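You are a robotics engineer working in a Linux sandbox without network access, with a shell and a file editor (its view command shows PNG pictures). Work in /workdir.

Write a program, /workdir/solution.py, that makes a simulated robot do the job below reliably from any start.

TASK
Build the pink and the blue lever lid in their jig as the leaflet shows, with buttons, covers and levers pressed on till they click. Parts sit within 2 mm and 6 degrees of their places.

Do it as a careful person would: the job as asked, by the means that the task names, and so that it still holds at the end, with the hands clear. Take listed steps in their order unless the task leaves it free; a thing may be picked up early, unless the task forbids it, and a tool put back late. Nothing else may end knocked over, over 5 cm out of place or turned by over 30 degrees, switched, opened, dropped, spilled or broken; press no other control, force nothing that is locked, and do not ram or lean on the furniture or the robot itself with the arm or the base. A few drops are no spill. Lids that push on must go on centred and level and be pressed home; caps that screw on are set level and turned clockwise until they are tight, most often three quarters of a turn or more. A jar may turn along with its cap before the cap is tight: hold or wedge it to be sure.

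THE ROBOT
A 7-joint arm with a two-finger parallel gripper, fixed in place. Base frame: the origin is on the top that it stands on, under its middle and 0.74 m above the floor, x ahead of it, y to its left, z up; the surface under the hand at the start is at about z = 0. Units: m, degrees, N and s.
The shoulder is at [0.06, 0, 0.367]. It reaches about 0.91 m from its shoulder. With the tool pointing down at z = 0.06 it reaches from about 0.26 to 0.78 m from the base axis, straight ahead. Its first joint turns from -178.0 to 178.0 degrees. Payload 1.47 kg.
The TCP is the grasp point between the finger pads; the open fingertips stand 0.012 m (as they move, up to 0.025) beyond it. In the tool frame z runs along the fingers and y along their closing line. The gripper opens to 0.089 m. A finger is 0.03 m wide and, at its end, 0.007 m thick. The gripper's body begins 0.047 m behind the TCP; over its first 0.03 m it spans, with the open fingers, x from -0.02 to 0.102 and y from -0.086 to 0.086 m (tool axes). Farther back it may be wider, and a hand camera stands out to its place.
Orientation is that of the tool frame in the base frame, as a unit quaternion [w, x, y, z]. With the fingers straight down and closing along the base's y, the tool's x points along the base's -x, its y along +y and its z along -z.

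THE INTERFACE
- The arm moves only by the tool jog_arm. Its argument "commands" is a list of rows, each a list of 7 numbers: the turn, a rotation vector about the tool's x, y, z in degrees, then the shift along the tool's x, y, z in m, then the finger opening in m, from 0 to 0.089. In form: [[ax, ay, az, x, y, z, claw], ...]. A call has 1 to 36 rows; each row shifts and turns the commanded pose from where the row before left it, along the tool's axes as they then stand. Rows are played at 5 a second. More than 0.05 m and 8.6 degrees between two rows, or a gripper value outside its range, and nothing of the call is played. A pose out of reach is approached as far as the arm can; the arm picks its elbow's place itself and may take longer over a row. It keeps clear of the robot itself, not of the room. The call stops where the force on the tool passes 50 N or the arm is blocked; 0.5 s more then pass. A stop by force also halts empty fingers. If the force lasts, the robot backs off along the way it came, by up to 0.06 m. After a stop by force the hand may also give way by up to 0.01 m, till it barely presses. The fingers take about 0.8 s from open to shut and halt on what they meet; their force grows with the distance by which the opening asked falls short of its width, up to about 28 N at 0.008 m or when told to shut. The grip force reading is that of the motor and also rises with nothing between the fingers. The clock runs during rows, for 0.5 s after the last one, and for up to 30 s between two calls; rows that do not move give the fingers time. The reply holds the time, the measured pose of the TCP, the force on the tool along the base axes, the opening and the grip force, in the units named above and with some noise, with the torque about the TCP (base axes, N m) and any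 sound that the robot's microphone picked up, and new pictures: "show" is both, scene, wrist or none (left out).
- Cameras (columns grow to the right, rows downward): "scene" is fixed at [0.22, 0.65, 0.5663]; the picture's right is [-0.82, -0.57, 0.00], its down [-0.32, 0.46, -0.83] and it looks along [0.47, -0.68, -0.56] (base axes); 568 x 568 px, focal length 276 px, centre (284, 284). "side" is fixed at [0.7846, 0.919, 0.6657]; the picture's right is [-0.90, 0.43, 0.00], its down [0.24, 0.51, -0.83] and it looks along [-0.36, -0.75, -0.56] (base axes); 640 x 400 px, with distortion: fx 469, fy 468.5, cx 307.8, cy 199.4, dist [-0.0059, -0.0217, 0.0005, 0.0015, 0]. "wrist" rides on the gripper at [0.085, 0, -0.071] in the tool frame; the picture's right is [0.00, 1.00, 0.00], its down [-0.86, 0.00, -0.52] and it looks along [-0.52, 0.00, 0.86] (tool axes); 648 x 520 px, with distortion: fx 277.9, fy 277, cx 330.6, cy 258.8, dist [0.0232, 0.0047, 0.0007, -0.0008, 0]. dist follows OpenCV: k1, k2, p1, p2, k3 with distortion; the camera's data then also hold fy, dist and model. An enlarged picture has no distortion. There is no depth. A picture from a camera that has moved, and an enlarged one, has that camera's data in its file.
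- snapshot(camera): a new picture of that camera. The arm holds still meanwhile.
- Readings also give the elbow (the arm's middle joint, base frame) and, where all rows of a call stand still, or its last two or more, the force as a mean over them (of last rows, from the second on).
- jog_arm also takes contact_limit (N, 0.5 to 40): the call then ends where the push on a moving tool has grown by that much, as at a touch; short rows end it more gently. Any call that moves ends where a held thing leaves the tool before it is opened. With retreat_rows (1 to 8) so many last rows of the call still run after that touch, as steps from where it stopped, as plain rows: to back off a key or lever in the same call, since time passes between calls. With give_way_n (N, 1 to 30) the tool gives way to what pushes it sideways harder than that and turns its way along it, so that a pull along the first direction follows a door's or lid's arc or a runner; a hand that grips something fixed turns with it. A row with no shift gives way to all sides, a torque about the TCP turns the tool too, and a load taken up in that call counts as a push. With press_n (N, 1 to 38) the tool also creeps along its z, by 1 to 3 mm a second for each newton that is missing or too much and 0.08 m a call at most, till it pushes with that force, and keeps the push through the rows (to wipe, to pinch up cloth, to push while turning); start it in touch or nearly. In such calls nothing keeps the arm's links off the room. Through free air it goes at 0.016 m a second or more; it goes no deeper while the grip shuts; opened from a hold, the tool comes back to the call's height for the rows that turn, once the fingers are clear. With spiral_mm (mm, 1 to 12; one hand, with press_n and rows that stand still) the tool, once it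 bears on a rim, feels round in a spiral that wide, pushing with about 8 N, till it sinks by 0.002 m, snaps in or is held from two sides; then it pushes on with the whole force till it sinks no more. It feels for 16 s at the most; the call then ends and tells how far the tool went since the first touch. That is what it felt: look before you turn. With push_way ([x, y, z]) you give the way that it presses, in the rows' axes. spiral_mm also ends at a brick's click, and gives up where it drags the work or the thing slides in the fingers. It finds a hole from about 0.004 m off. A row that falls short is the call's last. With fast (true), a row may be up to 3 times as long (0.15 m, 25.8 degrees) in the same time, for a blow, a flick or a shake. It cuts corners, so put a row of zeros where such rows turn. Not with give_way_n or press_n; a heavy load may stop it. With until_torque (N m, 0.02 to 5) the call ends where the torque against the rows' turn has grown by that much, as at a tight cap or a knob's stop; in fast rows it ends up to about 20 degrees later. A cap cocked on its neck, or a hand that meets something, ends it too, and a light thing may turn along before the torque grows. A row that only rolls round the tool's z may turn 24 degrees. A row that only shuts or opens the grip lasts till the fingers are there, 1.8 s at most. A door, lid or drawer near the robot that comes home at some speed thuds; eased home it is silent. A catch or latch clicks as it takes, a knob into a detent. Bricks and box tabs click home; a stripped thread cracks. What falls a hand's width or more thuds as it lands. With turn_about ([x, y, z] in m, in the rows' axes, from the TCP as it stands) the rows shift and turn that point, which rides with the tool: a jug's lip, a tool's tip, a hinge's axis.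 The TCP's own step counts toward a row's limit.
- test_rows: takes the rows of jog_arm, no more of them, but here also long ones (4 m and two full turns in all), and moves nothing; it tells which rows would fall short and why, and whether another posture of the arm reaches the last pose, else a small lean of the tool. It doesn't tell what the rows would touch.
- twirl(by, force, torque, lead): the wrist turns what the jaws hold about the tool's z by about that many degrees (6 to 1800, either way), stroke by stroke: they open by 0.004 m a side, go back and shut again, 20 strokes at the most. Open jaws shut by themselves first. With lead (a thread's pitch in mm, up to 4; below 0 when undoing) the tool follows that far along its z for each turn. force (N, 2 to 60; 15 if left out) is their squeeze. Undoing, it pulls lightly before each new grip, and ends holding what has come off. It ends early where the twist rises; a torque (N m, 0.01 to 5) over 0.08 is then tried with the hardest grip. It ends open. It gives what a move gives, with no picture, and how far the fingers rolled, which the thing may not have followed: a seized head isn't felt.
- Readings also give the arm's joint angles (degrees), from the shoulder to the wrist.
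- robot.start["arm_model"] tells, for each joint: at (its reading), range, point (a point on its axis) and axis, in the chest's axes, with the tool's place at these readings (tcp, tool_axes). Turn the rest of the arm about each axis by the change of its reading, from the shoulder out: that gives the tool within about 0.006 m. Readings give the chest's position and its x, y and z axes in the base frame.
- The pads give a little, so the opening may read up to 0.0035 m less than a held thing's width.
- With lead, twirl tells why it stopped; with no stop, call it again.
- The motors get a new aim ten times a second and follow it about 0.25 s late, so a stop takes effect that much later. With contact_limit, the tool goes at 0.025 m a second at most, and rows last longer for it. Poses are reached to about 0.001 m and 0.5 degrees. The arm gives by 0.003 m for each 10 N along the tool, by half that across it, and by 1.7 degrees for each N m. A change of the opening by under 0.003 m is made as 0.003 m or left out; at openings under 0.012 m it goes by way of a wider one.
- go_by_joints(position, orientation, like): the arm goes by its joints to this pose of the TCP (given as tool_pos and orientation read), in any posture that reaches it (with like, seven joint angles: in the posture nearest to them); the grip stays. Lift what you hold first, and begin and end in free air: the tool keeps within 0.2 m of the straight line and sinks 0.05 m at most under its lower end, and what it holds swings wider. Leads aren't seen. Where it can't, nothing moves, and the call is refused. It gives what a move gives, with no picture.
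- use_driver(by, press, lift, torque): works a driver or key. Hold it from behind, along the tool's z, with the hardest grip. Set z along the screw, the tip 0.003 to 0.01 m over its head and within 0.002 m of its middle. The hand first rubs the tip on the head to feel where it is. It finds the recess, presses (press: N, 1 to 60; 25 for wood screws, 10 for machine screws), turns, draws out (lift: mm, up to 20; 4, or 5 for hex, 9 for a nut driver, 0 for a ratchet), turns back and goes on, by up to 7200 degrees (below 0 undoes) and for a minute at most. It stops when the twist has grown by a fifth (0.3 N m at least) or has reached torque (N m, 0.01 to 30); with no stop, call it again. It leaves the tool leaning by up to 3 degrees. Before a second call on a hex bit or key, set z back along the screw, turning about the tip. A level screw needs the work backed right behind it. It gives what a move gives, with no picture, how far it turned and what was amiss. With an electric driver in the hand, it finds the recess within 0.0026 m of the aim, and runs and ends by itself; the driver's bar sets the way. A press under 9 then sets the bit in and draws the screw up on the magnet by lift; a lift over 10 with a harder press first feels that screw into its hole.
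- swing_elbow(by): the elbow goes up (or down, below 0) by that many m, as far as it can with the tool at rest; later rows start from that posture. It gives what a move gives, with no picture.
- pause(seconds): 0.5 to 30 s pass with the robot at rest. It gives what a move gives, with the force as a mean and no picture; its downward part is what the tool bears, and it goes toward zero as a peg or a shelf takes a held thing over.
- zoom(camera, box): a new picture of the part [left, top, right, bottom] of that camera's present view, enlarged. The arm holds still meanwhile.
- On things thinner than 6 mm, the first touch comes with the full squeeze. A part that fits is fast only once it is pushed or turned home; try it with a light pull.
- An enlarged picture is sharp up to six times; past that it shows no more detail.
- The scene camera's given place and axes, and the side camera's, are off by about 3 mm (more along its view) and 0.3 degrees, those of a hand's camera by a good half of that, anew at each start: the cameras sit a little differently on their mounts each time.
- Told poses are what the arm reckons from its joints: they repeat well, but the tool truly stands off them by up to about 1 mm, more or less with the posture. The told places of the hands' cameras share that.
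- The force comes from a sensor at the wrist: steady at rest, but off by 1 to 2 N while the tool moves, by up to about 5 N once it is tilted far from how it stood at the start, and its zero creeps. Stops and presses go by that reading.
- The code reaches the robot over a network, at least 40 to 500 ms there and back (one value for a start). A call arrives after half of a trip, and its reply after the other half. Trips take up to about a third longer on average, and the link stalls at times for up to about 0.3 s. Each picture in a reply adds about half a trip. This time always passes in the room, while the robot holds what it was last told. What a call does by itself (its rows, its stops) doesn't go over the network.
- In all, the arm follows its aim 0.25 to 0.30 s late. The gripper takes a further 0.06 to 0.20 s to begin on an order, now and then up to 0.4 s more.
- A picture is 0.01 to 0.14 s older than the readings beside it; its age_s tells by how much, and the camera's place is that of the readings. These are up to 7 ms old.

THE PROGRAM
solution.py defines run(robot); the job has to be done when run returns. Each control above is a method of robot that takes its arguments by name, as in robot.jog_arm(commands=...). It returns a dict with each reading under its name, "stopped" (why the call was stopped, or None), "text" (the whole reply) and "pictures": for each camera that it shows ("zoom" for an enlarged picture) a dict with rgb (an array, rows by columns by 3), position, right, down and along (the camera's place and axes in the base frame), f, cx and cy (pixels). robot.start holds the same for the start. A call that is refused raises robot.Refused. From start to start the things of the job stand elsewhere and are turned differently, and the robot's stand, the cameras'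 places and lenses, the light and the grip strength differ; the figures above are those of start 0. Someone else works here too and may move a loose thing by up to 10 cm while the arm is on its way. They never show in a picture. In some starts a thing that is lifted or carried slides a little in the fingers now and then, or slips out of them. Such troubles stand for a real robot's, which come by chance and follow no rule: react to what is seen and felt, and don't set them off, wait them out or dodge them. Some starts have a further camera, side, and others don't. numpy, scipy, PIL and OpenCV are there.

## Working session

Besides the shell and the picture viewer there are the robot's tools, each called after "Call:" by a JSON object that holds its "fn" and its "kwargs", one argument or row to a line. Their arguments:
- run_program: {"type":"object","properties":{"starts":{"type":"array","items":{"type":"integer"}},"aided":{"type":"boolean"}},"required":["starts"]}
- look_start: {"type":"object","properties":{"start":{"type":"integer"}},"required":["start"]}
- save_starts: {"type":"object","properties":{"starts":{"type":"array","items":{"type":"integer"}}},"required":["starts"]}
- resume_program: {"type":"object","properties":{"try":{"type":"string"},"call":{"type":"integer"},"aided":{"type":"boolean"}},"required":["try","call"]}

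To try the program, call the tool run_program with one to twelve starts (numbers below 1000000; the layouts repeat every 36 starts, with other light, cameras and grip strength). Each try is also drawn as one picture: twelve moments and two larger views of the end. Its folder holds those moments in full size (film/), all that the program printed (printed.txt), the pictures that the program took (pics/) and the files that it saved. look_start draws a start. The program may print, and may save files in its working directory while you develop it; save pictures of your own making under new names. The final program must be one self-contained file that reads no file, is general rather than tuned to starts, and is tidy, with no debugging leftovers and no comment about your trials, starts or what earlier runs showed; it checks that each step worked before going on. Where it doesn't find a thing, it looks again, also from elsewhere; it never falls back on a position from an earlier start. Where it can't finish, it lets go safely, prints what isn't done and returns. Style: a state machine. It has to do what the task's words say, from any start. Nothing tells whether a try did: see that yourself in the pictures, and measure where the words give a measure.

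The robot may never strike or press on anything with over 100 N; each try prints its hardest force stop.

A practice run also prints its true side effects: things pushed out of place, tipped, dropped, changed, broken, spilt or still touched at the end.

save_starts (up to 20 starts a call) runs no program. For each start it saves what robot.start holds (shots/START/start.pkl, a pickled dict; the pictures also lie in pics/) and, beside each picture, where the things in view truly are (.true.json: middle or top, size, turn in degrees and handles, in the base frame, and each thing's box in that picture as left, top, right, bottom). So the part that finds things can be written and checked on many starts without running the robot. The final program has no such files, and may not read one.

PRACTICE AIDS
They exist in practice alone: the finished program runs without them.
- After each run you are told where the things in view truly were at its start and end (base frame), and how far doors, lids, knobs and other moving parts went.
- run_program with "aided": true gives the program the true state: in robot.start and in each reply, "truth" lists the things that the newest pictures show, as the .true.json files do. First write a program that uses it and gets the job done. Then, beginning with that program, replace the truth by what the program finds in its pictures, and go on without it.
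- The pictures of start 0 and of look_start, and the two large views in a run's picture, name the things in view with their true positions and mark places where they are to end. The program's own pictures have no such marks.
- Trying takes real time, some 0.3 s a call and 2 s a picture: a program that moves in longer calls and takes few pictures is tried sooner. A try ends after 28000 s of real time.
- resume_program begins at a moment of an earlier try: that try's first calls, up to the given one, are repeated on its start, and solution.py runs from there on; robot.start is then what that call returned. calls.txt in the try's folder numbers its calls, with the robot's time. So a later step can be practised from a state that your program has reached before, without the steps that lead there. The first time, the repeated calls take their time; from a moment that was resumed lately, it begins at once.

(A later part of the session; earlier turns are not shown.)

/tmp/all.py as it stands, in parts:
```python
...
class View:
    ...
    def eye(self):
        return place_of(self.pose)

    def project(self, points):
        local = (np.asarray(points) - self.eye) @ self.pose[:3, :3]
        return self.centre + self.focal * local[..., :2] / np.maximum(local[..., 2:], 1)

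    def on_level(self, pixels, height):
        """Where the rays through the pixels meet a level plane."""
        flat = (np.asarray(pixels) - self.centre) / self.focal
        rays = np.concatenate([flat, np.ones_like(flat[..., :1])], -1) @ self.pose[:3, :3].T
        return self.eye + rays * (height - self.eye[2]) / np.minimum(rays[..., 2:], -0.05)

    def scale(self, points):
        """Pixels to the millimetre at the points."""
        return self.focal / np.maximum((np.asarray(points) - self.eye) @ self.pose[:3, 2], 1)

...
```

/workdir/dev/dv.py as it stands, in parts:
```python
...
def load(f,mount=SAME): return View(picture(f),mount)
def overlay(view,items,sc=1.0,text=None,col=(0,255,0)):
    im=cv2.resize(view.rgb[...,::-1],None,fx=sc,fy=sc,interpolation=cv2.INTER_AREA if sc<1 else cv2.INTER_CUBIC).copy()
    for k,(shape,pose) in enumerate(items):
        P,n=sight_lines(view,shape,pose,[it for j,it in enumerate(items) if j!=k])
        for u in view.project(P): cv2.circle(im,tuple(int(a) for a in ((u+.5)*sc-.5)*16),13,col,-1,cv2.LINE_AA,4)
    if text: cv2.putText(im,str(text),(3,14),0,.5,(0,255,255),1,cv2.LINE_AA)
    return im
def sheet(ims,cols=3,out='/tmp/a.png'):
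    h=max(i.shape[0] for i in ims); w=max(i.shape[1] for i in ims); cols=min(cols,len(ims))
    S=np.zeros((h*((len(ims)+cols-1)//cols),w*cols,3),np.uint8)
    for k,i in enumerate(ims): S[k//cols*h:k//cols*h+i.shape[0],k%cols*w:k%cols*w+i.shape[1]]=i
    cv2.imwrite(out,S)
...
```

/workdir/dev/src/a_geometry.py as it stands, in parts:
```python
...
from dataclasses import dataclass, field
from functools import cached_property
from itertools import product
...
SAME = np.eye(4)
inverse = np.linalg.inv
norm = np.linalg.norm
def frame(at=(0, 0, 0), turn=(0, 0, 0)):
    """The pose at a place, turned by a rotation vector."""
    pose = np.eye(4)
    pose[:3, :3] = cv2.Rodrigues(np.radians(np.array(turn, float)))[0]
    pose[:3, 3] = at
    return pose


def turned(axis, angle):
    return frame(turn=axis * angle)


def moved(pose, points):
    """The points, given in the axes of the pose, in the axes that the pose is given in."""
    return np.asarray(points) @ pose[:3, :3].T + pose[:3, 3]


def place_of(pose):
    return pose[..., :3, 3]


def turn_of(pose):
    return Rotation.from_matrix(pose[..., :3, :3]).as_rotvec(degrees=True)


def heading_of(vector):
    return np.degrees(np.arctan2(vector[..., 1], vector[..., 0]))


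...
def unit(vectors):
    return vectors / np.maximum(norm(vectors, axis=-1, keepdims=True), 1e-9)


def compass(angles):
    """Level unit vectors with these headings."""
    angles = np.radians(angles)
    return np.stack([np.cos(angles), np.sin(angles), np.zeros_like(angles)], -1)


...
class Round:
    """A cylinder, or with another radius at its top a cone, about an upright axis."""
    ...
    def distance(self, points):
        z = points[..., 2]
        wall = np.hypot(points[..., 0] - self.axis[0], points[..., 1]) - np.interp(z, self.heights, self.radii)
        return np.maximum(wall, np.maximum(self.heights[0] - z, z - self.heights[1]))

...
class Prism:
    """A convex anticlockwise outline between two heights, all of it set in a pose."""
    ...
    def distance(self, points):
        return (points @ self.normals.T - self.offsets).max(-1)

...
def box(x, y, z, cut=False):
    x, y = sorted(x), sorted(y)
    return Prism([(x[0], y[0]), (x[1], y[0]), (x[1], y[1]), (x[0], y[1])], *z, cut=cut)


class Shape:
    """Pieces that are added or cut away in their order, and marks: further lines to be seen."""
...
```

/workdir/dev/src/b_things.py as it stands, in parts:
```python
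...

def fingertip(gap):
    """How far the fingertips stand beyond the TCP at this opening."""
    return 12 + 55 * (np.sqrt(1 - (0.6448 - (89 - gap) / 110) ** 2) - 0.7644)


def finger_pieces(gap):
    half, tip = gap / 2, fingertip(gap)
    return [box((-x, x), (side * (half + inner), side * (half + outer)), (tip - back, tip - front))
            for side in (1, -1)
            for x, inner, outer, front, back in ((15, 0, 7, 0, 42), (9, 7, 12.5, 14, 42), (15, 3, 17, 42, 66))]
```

```bash
cd /workdir/dev && python3 - <<'E'
s=open('src/a_geometry.py').read()
s=s.replace('''def compass(angles):''','''def swing(start, end):
    """The shortest turn that takes one direction to another, as a rotation vector."""
    axis = np.cross(start, end)
    return unit(axis) * np.degrees(np.arctan2(norm(axis), np.dot(start, end)))


def compass(angles):''')
s=s.replace("from functools import cached_property","from functools import cached_property, lru_cache")
open('src/a_geometry.py','w').write(s)
s=open('src/b_things.py').read()
s=s[:s.index('def finger_pieces')]+'''def hand_boxes(gap):
    """The hand as ranges of x, y and z in the tool's axes: first the two blades, then the rest."""
    half, tip = gap / 2, fingertip(gap)
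    fingers = [((-x, x), sorted((side * (half + inner), side * (half + outer))), (tip - back, tip - front))
               for x, inner, outer, front, back in ((15, 0, 7, 0, 42), (9, 7, 12.5, 14, 42), (15, 3, 17, 42, 56),
                                                    (16, 3, 27, 56, 70))
               for side in (1, -1)]
    reach = 50 + 0.41 * gap
    return fingers + [((-21, 21), (-reach, reach), (-80, -47)), ((-38, 38), (-55, 55), (-150, -80)),
                      ((62, 104), (-22, 22), (-102, -52)), ((38, 80), (-15, 15), (-150, -95)),
                      ((-78, -38), (-28, 28), (-155, -85))]


@lru_cache(None)
def hand_shape(gap):
    return Shape([box(*ranges) for ranges in hand_boxes(gap)[:9]], 5)


@lru_cache(None)
def hand_balls(gap):
    """Rows of (x, y, z, radius) that cover the hand's surface."""
    rows = []
    for number, ranges in enumerate(hand_boxes(gap)):
        step, radius = (5, 0) if number < 4 else (9, 1.5) if number < 8 else (18, 4)
        grid = np.array(list(product(*(np.linspace(a, b, int(np.ceil((b - a) / step)) + 1) for a, b in ranges))))
        skin = grid[box(*ranges).distance(grid) > -0.01]
        rows.append(np.c_[skin, np.full(len(skin), radius)])
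    return np.vstack(rows)
'''
s=s.replace('''

def fingertip''','''SPRING = Shape([Round(6.15, 0, 16.5), Round(5, 0, 16.5, cut=True)], 0.8)
REST = Shape([box((-24.7, 24.7), (-15.5, 15.5), (0, 4)), box((-24.7, 24.7), (-4.7, 4.7), (4, 17.5))], 2)
LEAFLET = Shape([Prism([(-96.5, 0), (96.5, 0), (0, 265)], -210, 210, frame(turn=np.full(3, 120 / np.sqrt(3))))], 10)
WALL = Shape([box((-1500, 1500), (-200, -97), (0, 1500))])
STAND = Shape([box((-150, 138), (-115, 115), (0, 30)), Round(72, 30, 440, x=60)], 10)


def fingertip''')
open('src/b_things.py','w').write(s)
E
cat > src/d_arm.py <<'E'
# --------------------------------------------------------------------- arm

PIVOT = 60 * X
OPEN = 89


def polar(pose):
    """A hand pose as azimuth, radius, height, two leans and spin; at no spin the camera is outermost."""
    offset = place_of(pose) - PIVOT
    local = turned(Z, -heading_of(offset)) @ pose
    lean = swing(-Z, local[:3, 2])
    spin = heading_of((frame(turn=-lean) @ local)[:3, 0])
    return np.array([heading_of(offset), norm(offset[:2]), offset[2], lean[0], lean[1], spin])


def from_polar(azimuth, radius, height, roll, pitch, spin):
    return (frame(PIVOT + compass(azimuth) * radius + Z * height, Z * azimuth) @ frame(turn=(roll, pitch, 0))
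            @ turned(Z, spin) @ turned(X, 180))


def sweep(start, goal, step=36):
    """The poses of an arc round the robot, close enough together for rows of a move."""
    first, last = polar(start), polar(goal)
    change = last - first
    length = norm([np.radians(change[0]) * max(first[1], last[1]), change[1], change[2]])
    angle = abs(change[0] + change[5]) + norm(change[3:5]) + abs(change[0]) * np.radians(norm(last[3:5]) + norm(change[3:5]))
    count = int(max(1, np.ceil(length / step), np.ceil(angle / 8)))
    return [from_polar(*first + change * (k + 1) / count) for k in range(count)]


def line(start, goal, step=36):
    """The poses of a straight move."""
    change = inverse(start) @ goal
    shift, turn = place_of(change), turn_of(change)
    count = int(max(1, np.ceil(norm(shift) / step), np.ceil(norm(turn) / 8)))
    return [start @ frame(shift * (k + 1) / count, turn * (k + 1) / count) for k in range(count)]


def raised(pose, by):
    return frame(Z * by) @ pose


class Chain:
    """The arm's joints, from the model that the robot gives of itself."""

    def __init__(self, start, tool):
        model, chest = start["arm_model"], np.array(start["chest axes"])
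        self.zero, self.tool = np.array(model["at"]), tool
        self.low, self.high = np.array(model["range"]).T + [[6], [-6]]
        self.low[3] = 36  # short of the stretched elbow
        self.points = (np.array(model["point"]) @ chest + start["chest position"]) * 1000
        self.axes = unit(np.array(model["axis"]) @ chest)

    def forward(self, joints):
        """The tool's pose, and each joint's place and axis."""
        pose, points, axes = SAME, [], []
        for point, axis, angle in zip(self.points, self.axes, joints - self.zero):
            points.append(moved(pose, point))
            axes.append(pose[:3, :3] @ axis)
            step = turned(axis, angle)
            step[:3, 3] = point - step[:3, :3] @ point
            pose = pose @ step
        return pose @ self.tool, np.array(points), np.array(axes)

    def solve(self, goal, joints, rounds=6, ease=np.ones(7)):
        """The posture near this one that reaches the goal within the joints' ranges, or None."""
        for _ in range(rounds):
            pose, points, axes = self.forward(joints)
            twist = cv2.Rodrigues(goal[:3, :3] @ pose[:3, :3].T)[0].ravel()
            error = np.r_[place_of(goal) - place_of(pose), 200 * twist]
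            if norm(error) < 0.5:
                return joints if (joints > self.low).all() and (joints < self.high).all() else None
            effect = np.c_[np.cross(axes, place_of(pose) - points), 200 * axes].T * ease
            step = ease * np.degrees(effect.T @ np.linalg.solve(effect @ effect.T + 30 * np.eye(6), error))
            joints = joints + step / max(1, abs(step).max() / 20)
        return None

    def plain(self, goal):
        """The posture for a goal that keeps the elbow upright, or None."""
        azimuth, radius, *_, spin = polar(goal)
        guess = np.array([azimuth, radius / 10 - 15, 0, 200 - radius / 5, 0, radius / 12, -spin])
        return self.solve(goal, guess, 25, np.array([1, 1, 0.3, 1, 1, 1, 1]))

    def balls(self, joints):
        """Rows of (x, y, z, radius) that cover the forearm and the wrist."""
        tool, points, _ = self.forward(joints)
        links = ((points[3], points[5], 66), (points[5], points[6], 58), (points[6], moved(tool, -160 * Z), 50))
        return np.vstack([np.c_[np.linspace(a, b, 6), np.full(6, radius)] for a, b, radius in links])


class Arm:
    """The robot's controls in millimetres. The aim is the pose that the robot was last told."""

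    def __init__(self, robot):
        self.robot = robot
        self.clicks = 0
        self.read(robot.start)
        self.aim, self.claw = self.pose, min(self.gap, OPEN)
        self.chain = Chain(robot.start, self.pose)

    def read(self, reply):
        turn = Rotation.from_quat(np.roll(reply["orientation"], -1)).as_rotvec(degrees=True)
        self.pose = frame(np.array(reply["tool_pos"]) * 1000, turn)
        self.joints = np.array(reply["joint angles"], float)
        self.gap = reply["finger_gap"] * 1000
        self.force = np.array(reply.get("mean force", reply["wrist_force"]), float)
        self.stopped = reply["stopped"]
        self.clicks += any(sound in str(reply.get("heard", "")) for sound in ("snap", "click"))
        trace(self, reply)  #dbg

    def play(self, poses, claw=None, **options):
        """Goes through the poses; False if the robot stopped on the way."""
        self.claw = self.claw if claw is None else claw
        for first in range(0, len(poses), 36):
            path = [self.aim, *poses[first:first + 36]]
            steps = [inverse(a) @ b for a, b in zip(path, path[1:])]
            rows = [[*turn_of(step).tolist(), *(place_of(step) / 1000).tolist(), self.claw / 1000] for step in steps]
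            self.read(self.robot.jog_arm(commands=rows, **options))
            self.aim = path[-1]
            if self.stopped:
                self.aim = self.pose.copy()
                if "contact_limit" in options:
                    way = unit(place_of(path[-1]) - place_of(path[0]))
                    self.aim = frame(way * (way @ (place_of(self.pose) - place_of(path[0])))) @ path[0]
                return False
        return True

    def go(self, goal, step=36, **options):
        """A straight move through free air, after which aim and pose have to agree."""
        arrived = self.play(line(self.aim, goal, step), **options)
        self.trim()
        return arrived

    def trim(self):
        """Draws the aim toward the pose, so that small errors in keeping track of it die away."""
        error = inverse(self.aim) @ self.pose
        share = 1 if norm(place_of(error)) > 2.5 else 0.12
        self.aim = self.aim @ frame(share * place_of(error), share * turn_of(error))

    def feel(self, goal, limit, step=3):
        """A slow straight move that ends at a touch; True if it touched."""
        return not self.play(line(self.aim, goal, step), contact_limit=limit)

    def grip(self, claw):
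        self.play([self.aim], claw)

    def rest(self):
        self.read(self.robot.pause(seconds=0.5))

    def take_posture(self, goal, joints):
        turn = np.roll(Rotation.from_matrix(goal[:3, :3]).as_quat(), 1)
        self.read(self.robot.go_by_joints(position=(place_of(goal) / 1000).tolist(), orientation=turn.tolist(),
                                          like=joints.tolist()))
        self.aim = self.pose if self.stopped else goal


E
cat >> dv.py <<'E'
def trace(*a): pass
def start(i): return pickle.load(open(f'/workdir/shots/{i}/start.pkl','rb'))
class Dummy:
    class Refused(Exception): pass
    def __init__(s,i): s.start=start(i)
E
cd ..; cat > /tmp/t.py <<'E'
import sys; sys.path.insert(0,'/workdir/dev')
from dv import *
ims=[]
for i,c in ((7,'scene'),(12,'scene'),(16,'scene'),(13,'scene'),(1,'scene'),(10,'scene')):
    a=Arm(Dummy(i)); v=load(f'shots/{i}/pics/000_{c}.png')
    im=overlay(v,[(Shape([box(*r) for r in hand_boxes(89)],4),a.pose),(STAND,SAME)],1.6)
    for b in a.chain.balls(a.joints): cv2.circle(im,tuple((v.project(b[:3])*1.6).astype(int).tolist()),int(b[3]*v.scale(b[:3])*1.6),(0,0,255))
    ims.append(im[:640,-640:])
sheet(ims)
a=Arm(Dummy(0))
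for r in (150,200,250,400,600,700,720,740):
    t=time.time(); q=a.chain.plain(from_polar(20,r,30,0,0,60)); print(r,q,round(time.time()-t,3))
E
python3 /tmp/t.py
```

```text
150 None 0.002
200 None 0.002
250 [ 20.13  19.08  -0.14 169.04  -0.15  -8.15 -59.85] 0.002
400 [ 20.02  28.44  -0.02 141.17  -0.1   10.36 -59.89] 0.002
600 [ 20.02  51.15  -0.01  93.2   -0.04  35.61 -59.95] 0.002
700 [ 20.01  73.07  -0.    50.6   -0.03  56.3  -59.96] 0.002
720 None 0.009
740 None 0.01
```

View /tmp/a.png

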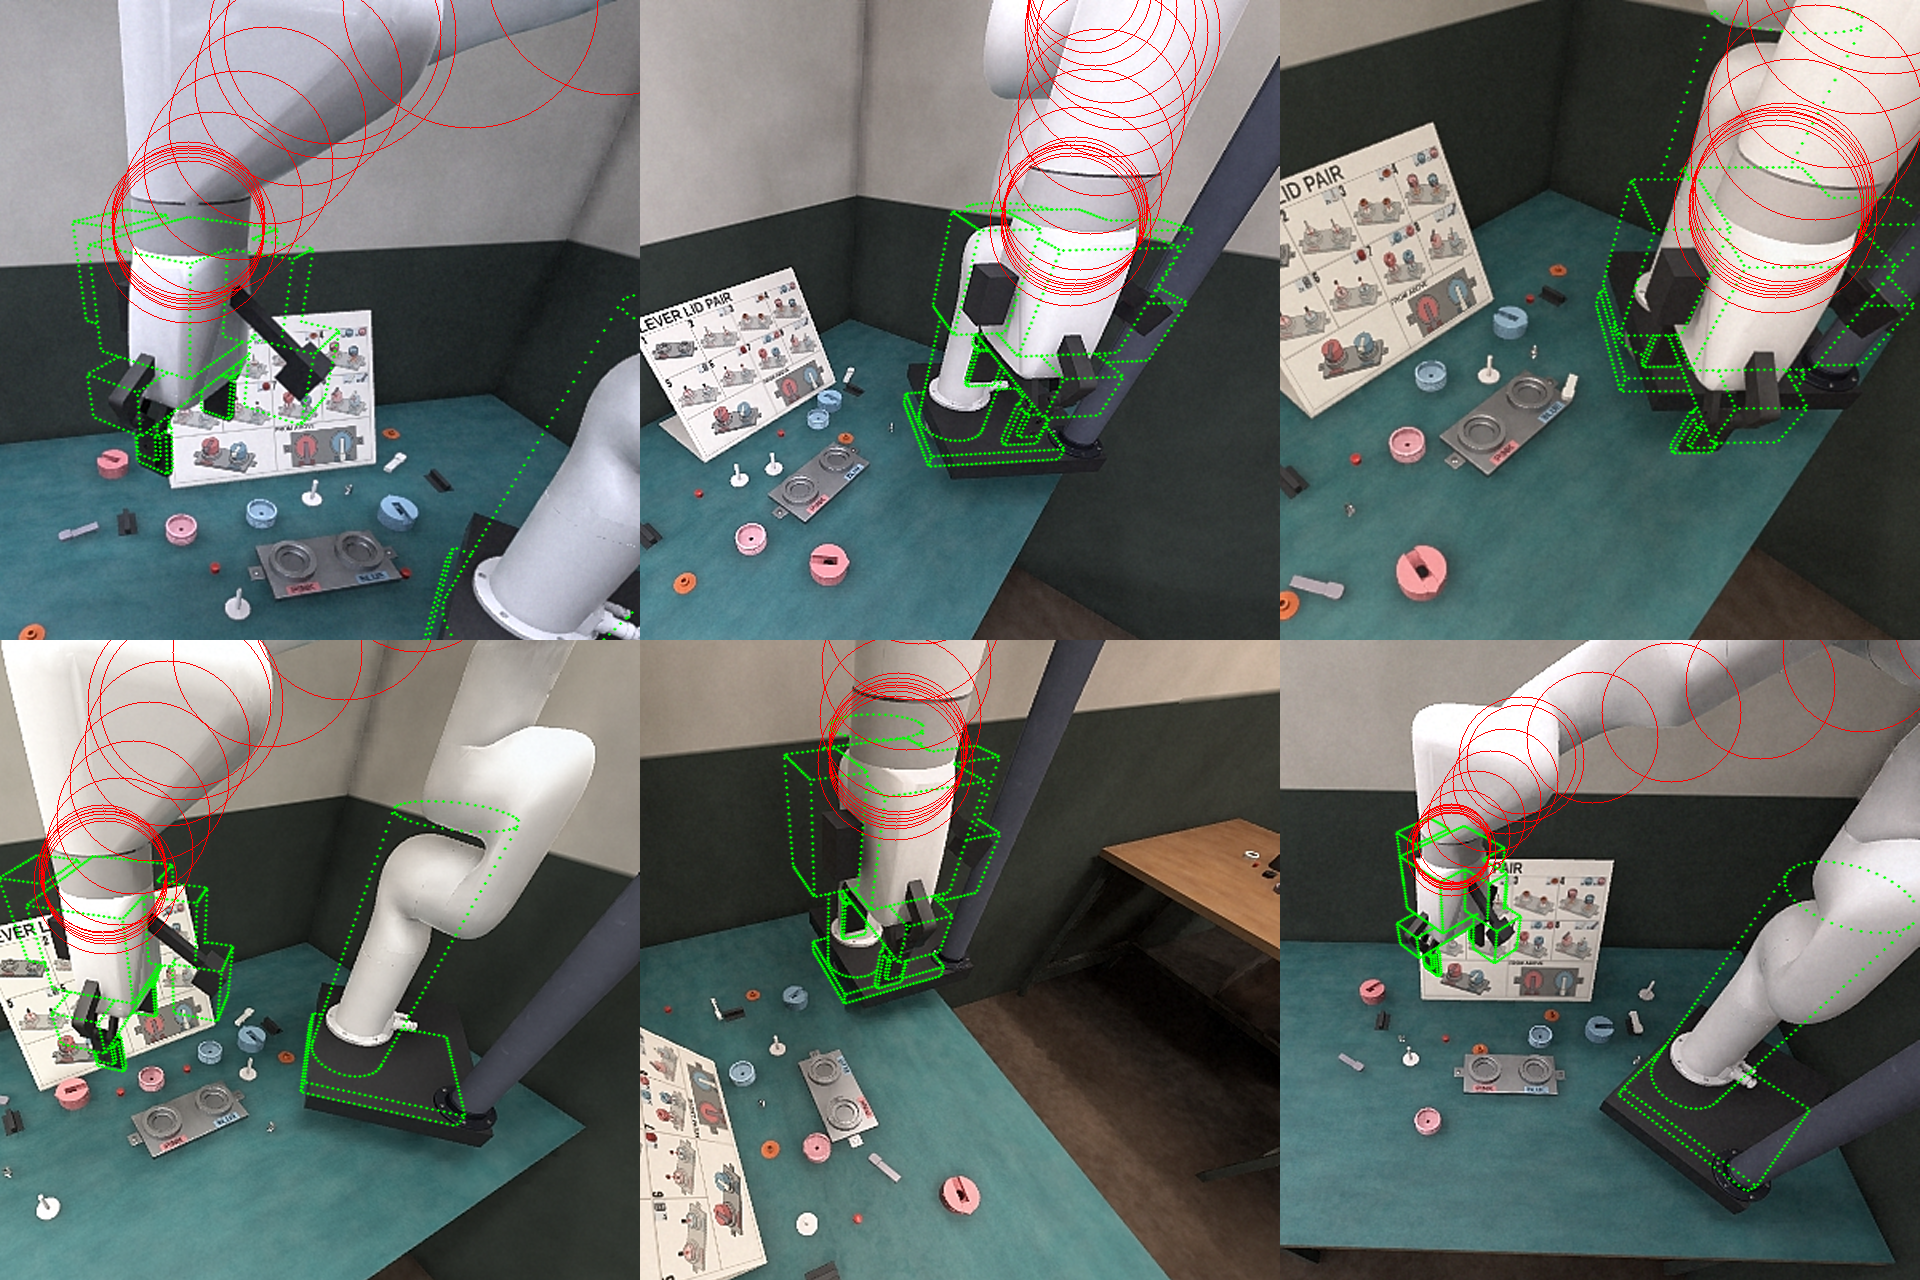

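```bash
cd /workdir; cat > /tmp/t.py <<'E'
import sys; sys.path.insert(0,'/workdir/dev')
from dv import *
v=load('shots/13/pics/000_scene.png'); u=(np.array([[305,450],[492,487],[318,344]])+[269,0])/1.6
for z in (30,60,100): print(z,v.on_level(u,z)[:,:2].round(0).tolist())
S=Shape([box((-140,135),(-125,125),(75,100)),Round(63,100,440,x=60)],6); ims=[]
for i,c in ((13,'scene'),(13,'side'),(5,'scene'),(0,'side'),(10,'scene'),(9,'scene')):
    v=load(f'shots/{i}/pics/000_{c}.png'); im=overlay(v,[(S,SAME)],3); c=(v.project([40,0,80])*3).astype(int); im=cv2.copyMakeBorder(im,300,300,300,300,0)
    ims.append(im[c[1]+60:c[1]+540,c[0]:c[0]+600])
sheet(ims)
E
python3 /tmp/t.py
```

```text
30 [[133.0, 137.0], [-192.0, 129.0], [133.0, -239.0]]
60 [[138.0, 166.0], [-169.0, 158.0], [138.0, -190.0]]
100 [[145.0, 204.0], [-139.0, 197.0], [144.0, -123.0]]
```

View /tmp/a.png

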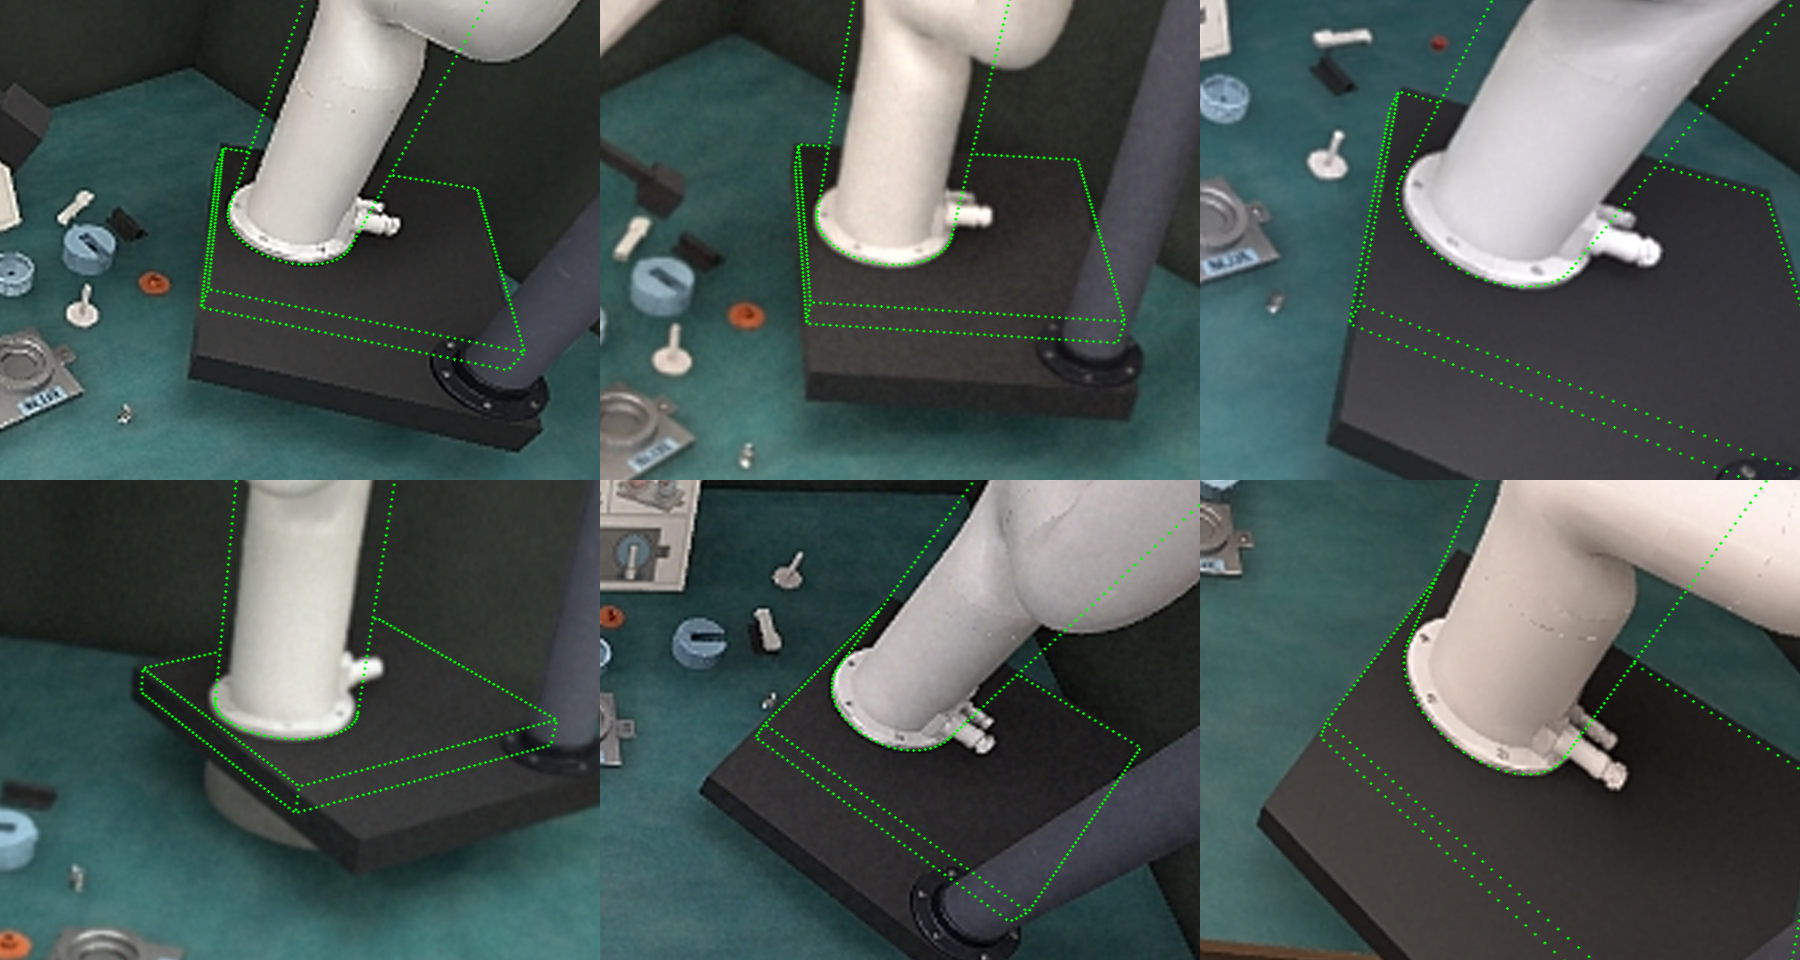

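```bash
cd /workdir; ls -la . dev dev/src; cat dev/src/a_geometry.py dev/src/b_things.py
```

```text
.:
total 52
drwxr-xr-x  7 agent agent  4096 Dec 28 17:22 .
drwxr-xr-x 22 root  root   4096 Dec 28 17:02 ..
drwxr-xr-x  3 agent agent  4096 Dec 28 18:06 dev
drwxr-xr-x  2 agent agent  4096 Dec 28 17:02 pics
drwxr-xr-x 15 agent agent  4096 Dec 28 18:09 runs
drwxr-xr-x 20 agent agent  4096 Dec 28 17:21 shots
-rw-r--r--  1 agent agent 24019 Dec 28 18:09 solution.py
drwxr-xr-x  3 agent agent  4096 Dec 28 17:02 start0

dev:
total 44
drwxr-xr-x 3 agent agent 4096 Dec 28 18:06 .
drwxr-xr-x 7 agent agent 4096 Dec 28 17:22 ..
-rw-r--r-- 1 agent agent 1899 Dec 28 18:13 dv.py
-rw-r--r-- 1 agent agent 3504 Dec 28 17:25 lib0.py
-rw-r--r-- 1 agent agent 4873 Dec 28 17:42 lib1.py
-rw-r--r-- 1 agent agent 3742 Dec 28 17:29 meas.py
-rw-r--r-- 1 agent agent  651 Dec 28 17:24 mont.py
drwxr-xr-x 2 agent agent 4096 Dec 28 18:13 src
-rw-r--r-- 1 agent agent  322 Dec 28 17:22 truth.py
-rw-r--r-- 1 agent agent  815 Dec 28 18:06 tune.py

dev/src:
total 36
drwxr-xr-x 2 agent agent 4096 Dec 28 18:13 .
drwxr-xr-x 3 agent agent 4096 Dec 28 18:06 ..
-rw-r--r-- 1 agent agent 8040 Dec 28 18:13 a_geometry.py
-rw-r--r-- 1 agent agent 3629 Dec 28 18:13 b_things.py
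-rw-r--r-- 1 agent agent 7627 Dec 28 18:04 c_vision.py
-rw-r--r-- 1 agent agent 7256 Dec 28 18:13 d_arm.py
"""Builds the pink and the blue lever lid in their jig.

Lengths are in millimetres and angles in degrees; poses are 4 x 4 matrices.
The program finds leaflet, jig and parts by fitting their shapes to pictures,
and works through the leaflet's steps with the state machine in class Job.
"""
from collections import Counter, namedtuple
from dataclasses import dataclass, field
from functools import cached_property, lru_cache
from itertools import product

import cv2
import numpy as np
from scipy.spatial.transform import Rotation

# ---------------------------------------------------------------- geometry

X, Y, Z = np.eye(3)
SAME = np.eye(4)
inverse = np.linalg.inv
norm = np.linalg.norm


def frame(at=(0, 0, 0), turn=(0, 0, 0)):
    """The pose at a place, turned by a rotation vector."""
    pose = np.eye(4)
    pose[:3, :3] = cv2.Rodrigues(np.radians(np.array(turn, float)))[0]
    pose[:3, 3] = at
    return pose


def turned(axis, angle):
    return frame(turn=axis * angle)


def moved(pose, points):
    """The points, given in the axes of the pose, in the axes that the pose is given in."""
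    return np.asarray(points) @ pose[:3, :3].T + pose[:3, 3]


def place_of(pose):
    return pose[..., :3, 3]


def turn_of(pose):
    return Rotation.from_matrix(pose[..., :3, :3]).as_rotvec(degrees=True)


def heading_of(vector):
    return np.degrees(np.arctan2(vector[..., 1], vector[..., 0]))


def tilt_of(pose):
    return np.degrees(np.arccos(np.clip(pose[2, 2], -1, 1)))


def wrapped(angle):
    return (angle + 180) % 360 - 180


def unit(vectors):
    return vectors / np.maximum(norm(vectors, axis=-1, keepdims=True), 1e-9)


def swing(start, end):
    """The shortest turn that takes one direction to another, as a rotation vector."""
    axis = np.cross(start, end)
    return unit(axis) * np.degrees(np.arctan2(norm(axis), np.dot(start, end)))


def compass(angles):
    """Level unit vectors with these headings."""
    angles = np.radians(angles)
    return np.stack([np.cos(angles), np.sin(angles), np.zeros_like(angles)], -1)


def spaced(start, end, step):
    """Evenly spaced points between two ends, without the ends."""
    start, end = np.array(start, float), np.array(end, float)
    count = max(1, round(norm(end - start) / step))
    return start + np.outer((np.arange(count) + 0.5) / count, end - start)


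def strokes(pairs, step):
    """Rows of (point, tangent) along straight lines."""
    rows = [np.empty((0, 6))]
    for start, end in pairs:
        points = spaced(start, end, step)
        rows.append(np.c_[points, np.tile(unit(np.subtract(end, start)), (len(points), 1))])
    return np.vstack(rows)


# ------------------------------------------------------------------ shapes

class Round:
    """A cylinder, or with another radius at its top a cone, about an upright axis."""

    def __init__(self, radius, bottom, top, top_radius=None, x=0, cut=False):
        self.radii = (radius, top_radius or radius)
        self.heights = (bottom, top)
        self.axis = X * x
        self.cut = cut
        rim = compass(np.arange(0, 360, 15))
        self.corners = np.vstack([self.axis + rim * r + Z * z for r, z in zip(self.radii, self.heights)])

    def distance(self, points):
        z = points[..., 2]
        wall = np.hypot(points[..., 0] - self.axis[0], points[..., 1]) - np.interp(z, self.heights, self.radii)
        return np.maximum(wall, np.maximum(self.heights[0] - z, z - self.heights[1]))

    def edges(self, step):
        rows = []
        for radius, z in zip(self.radii, self.heights):
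            angles = np.linspace(0, 360, max(16, round(2 * np.pi * radius / step)), endpoint=False)
            rows.append(np.c_[self.axis + compass(angles) * radius + Z * z, compass(angles + 90)])
        return np.vstack(rows)

    def limbs(self, eye, step):
        """The two lines along which the wall turns away from the eye."""
        toward = eye - self.axis
        if self.cut or self.radii[0] != self.radii[1] or norm(toward[:2]) <= self.radii[0]:
            return strokes([], step)
        aside = np.degrees(np.arccos(self.radii[0] / norm(toward[:2])))
        feet = self.axis + compass(heading_of(toward) + np.array([aside, -aside])) * self.radii[0]
        return strokes([(foot + Z * self.heights[0], foot + Z * self.heights[1]) for foot in feet], step)


class Prism:
    """A convex anticlockwise outline between two heights, all of it set in a pose."""

    def __init__(self, outline, bottom, top, pose=SAME, cut=False):
        flat = np.c_[outline, np.zeros(len(outline))]
        self.corners = moved(pose, np.vstack([flat + Z * bottom, flat + Z * top]))
        outward = np.vstack([unit(np.cross(np.roll(flat, -1, 0) - flat, Z)), -Z, Z])
        self.normals = outward @ pose[:3, :3].T
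        self.offsets = (self.corners @ self.normals.T).max(0)
        self.cut = cut

    def distance(self, points):
        return (points @ self.normals.T - self.offsets).max(-1)

    def edges(self, step):
        low, high = np.split(self.corners, 2)
        return strokes([*zip(low, np.roll(low, 1, 0)), *zip(high, np.roll(high, 1, 0)), *zip(low, high)], step)

    def limbs(self, eye, step):
        return strokes([], step)


def box(x, y, z, cut=False):
    x, y = sorted(x), sorted(y)
    return Prism([(x[0], y[0]), (x[1], y[0]), (x[1], y[1]), (x[0], y[1])], *z, cut=cut)


class Shape:
    """Pieces that are added or cut away in their order, and marks: further lines to be seen."""

    def __init__(self, pieces, step=1.5, marks=None):
        self.pieces, self.step = pieces, step
        self.marks = strokes([], step) if marks is None else marks
        self.solids = [piece.corners for piece in pieces if not piece.cut]
        self.corners = np.vstack(self.solids)
        self.middle = (self.corners.min(0) + self.corners.max(0)) / 2
        self.radius = norm(self.corners - self.middle, axis=1).max()

    def distance(self, points):
        """About how far the points are outside the shape; below zero inside."""
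        result = np.full(points.shape[:-1], np.inf)
        for piece in self.pieces:
            distance = piece.distance(points)
            result = np.maximum(result, -distance) if piece.cut else np.minimum(result, distance)
        return result

    def filled(self, lines):
        """The share of a small ring round each line's point that lies in the material."""
        first = unit(np.cross(lines[:, 3:], [0.31, 0.53, 0.79]))
        second = np.cross(lines[:, 3:], first)
        ring = 0.2 * compass(np.arange(0, 360, 12))
        points = lines[:, None, :3] + ring[:, :1] * first[:, None] + ring[:, 1:2] * second[:, None]
        return (self.distance(points) < 0).mean(1)

    @cached_property
    def edges(self):
        lines = np.vstack([piece.edges(self.step) for piece in self.pieces])
        lines = lines[np.unique(lines[:, :3].round(2) + 0.0, axis=0, return_index=True)[1]]
        share = self.filled(lines)
        creased = (abs(share - 0.5) > 0.08) & (abs(share - 0.5) < 0.45)
        return np.vstack([lines[creased], self.marks])

    def lines(self, eye):
        limbs = np.vstack([piece.limbs(eye, self.step) for piece in self.pieces])
        return np.vstack([self.edges, limbs[abs(self.filled(limbs) - 0.5) < 0.1]])

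    def hides(self, points, eye):
        """Which of the points the shape hides from the eye (all in the shape's axes)."""
        rays = unit(eye - points)
        nearest = ((self.middle - points) * rays).sum(1)
        travelled = np.maximum(nearest - self.radius, 0.6)
        hidden = np.zeros(len(points), bool)
        active = np.flatnonzero(norm(points + rays * nearest[:, None] - self.middle, axis=1) < self.radius)
        while len(active):
            distance = self.distance(points[active] + rays[active] * travelled[active, None])
            hidden[active] = distance < -0.12
            travelled[active] += np.maximum(distance, 0.5)
            active = active[~hidden[active] & (travelled[active] < nearest[active] + self.radius)]
        return hidden


def label_marks(x):
    corners = [(x - 25, 39, 12.2), (x + 25, 39, 12.2), (x + 25, 53, 12.2), (x - 25, 53, 12.2)]
    return strokes(zip(corners, np.roll(corners, 1, 0)), 3)


def nest_pieces(x):
    return [Round(36, 11, 26, x=x), Round(26.2, 20, 27, x=x, cut=True), Round(26.2, 24.5, 26, 27.7, x=x, cut=True),
            Round(18.2, 12, 21, x=x, cut=True), Round(18.2, 19, 20, 19.2, x=x, cut=True)]


JIG = Shape([box((-99, 99), (-44, 54), (0, 12)), *nest_pieces(55), *nest_pieces(-55)], 3,
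            np.vstack([label_marks(55), label_marks(-55)]))

VALVE = Shape([Round(17.5, 0, 3.3), Round(3.5, 3.3, 45), Round(3.5, 45, 46, 2.5)])
SEAL = Shape([Round(17, 0, 3), Round(7, 3, 11), Round(3.9, 0, 11, cut=True)])
STOPPER = Shape([Round(21.5, 0, 4, 25.5), Round(25.5, 4, 23), Round(25.5, 23, 24, 24.5), Round(22.4, 13.3, 24, cut=True),
                 Round(3.9, 0, 13.3, cut=True), Round(12.5, 0, 9, cut=True)], 2)
BUTTON = Shape([Round(7, 0, 10), Round(7, 10, 11, 2), Round(3.8, 0, 8, cut=True)], 1)
COVER = Shape([Round(30, 0, 26.8), Prism([(14.4, -7.6), (29, -7.6), (33.9, 0), (29, 7.6), (14.4, 7.6)], 18, 26.8),
               Round(30, 0, 18), box((-29, 14.4), (-7.6, 7.6), (18, 26.8), cut=True),
               box((-31, -28), (-7.6, 7.6), (18, 28), cut=True), Round(9, 15, 18, cut=True),
               Round(26, 0, 15, cut=True)], 2)
LEVER = Shape([box((-12.5, 33), (-7, 7), (0.4, 3.6)), box((29.2, 33), (-7, 7), (-5, 0.4)),
               Prism([(-12.5, -8.9), (-12.5, 8.9), (-28.4, 8.9), (-31.5, 7.6), (-32.8, 4.5), (-32.8, -4.5),
                      (-31.5, -7.6), (-28.4, -8.9)], 0.7, 8.5)])
SPRING = Shape([Round(6.15, 0, 16.5), Round(5, 0, 16.5, cut=True)], 0.8)
REST = Shape([box((-24.7, 24.7), (-15.5, 15.5), (0, 4)), box((-24.7, 24.7), (-4.7, 4.7), (4, 17.5))], 2)
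LEAFLET = Shape([Prism([(-96.5, 0), (96.5, 0), (0, 265)], -210, 210, frame(turn=np.full(3, 120 / np.sqrt(3))))], 10)
WALL = Shape([box((-1500, 1500), (-200, -97), (0, 1500))])
STAND = Shape([box((-150, 138), (-115, 115), (0, 30)), Round(72, 30, 440, x=60)], 10)


def fingertip(gap):
    """How far the fingertips stand beyond the TCP at this opening."""
    return 12 + 55 * (np.sqrt(1 - (0.6448 - (89 - gap) / 110) ** 2) - 0.7644)


def hand_boxes(gap):
    """The hand as ranges of x, y and z in the tool's axes: first the two blades, then the rest."""
    half, tip = gap / 2, fingertip(gap)
    fingers = [((-x, x), sorted((side * (half + inner), side * (half + outer))), (tip - back, tip - front))
               for x, inner, outer, front, back in ((15, 0, 7, 0, 42), (9, 7, 12.5, 14, 42), (15, 3, 17, 42, 56),
                                                    (16, 3, 27, 56, 70))
               for side in (1, -1)]
    reach = 50 + 0.41 * gap
    return fingers + [((-21, 21), (-reach, reach), (-80, -47)), ((-38, 38), (-55, 55), (-150, -80)),
                      ((62, 104), (-22, 22), (-102, -52)), ((38, 80), (-15, 15), (-150, -95)),
                      ((-78, -38), (-28, 28), (-155, -85))]


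@lru_cache(None)
def hand_shape(gap):
    return Shape([box(*ranges) for ranges in hand_boxes(gap)[:9]], 5)


@lru_cache(None)
def hand_balls(gap):
    """Rows of (x, y, z, radius) that cover the hand's surface."""
    rows = []
    for number, ranges in enumerate(hand_boxes(gap)):
        step, radius = (5, 0) if number < 4 else (9, 1.5) if number < 8 else (18, 4)
        grid = np.array(list(product(*(np.linspace(a, b, int(np.ceil((b - a) / step)) + 1) for a, b in ranges))))
        skin = grid[box(*ranges).distance(grid) > -0.01]
        rows.append(np.c_[skin, np.full(len(skin), radius)])
    return np.vstack(rows)
```

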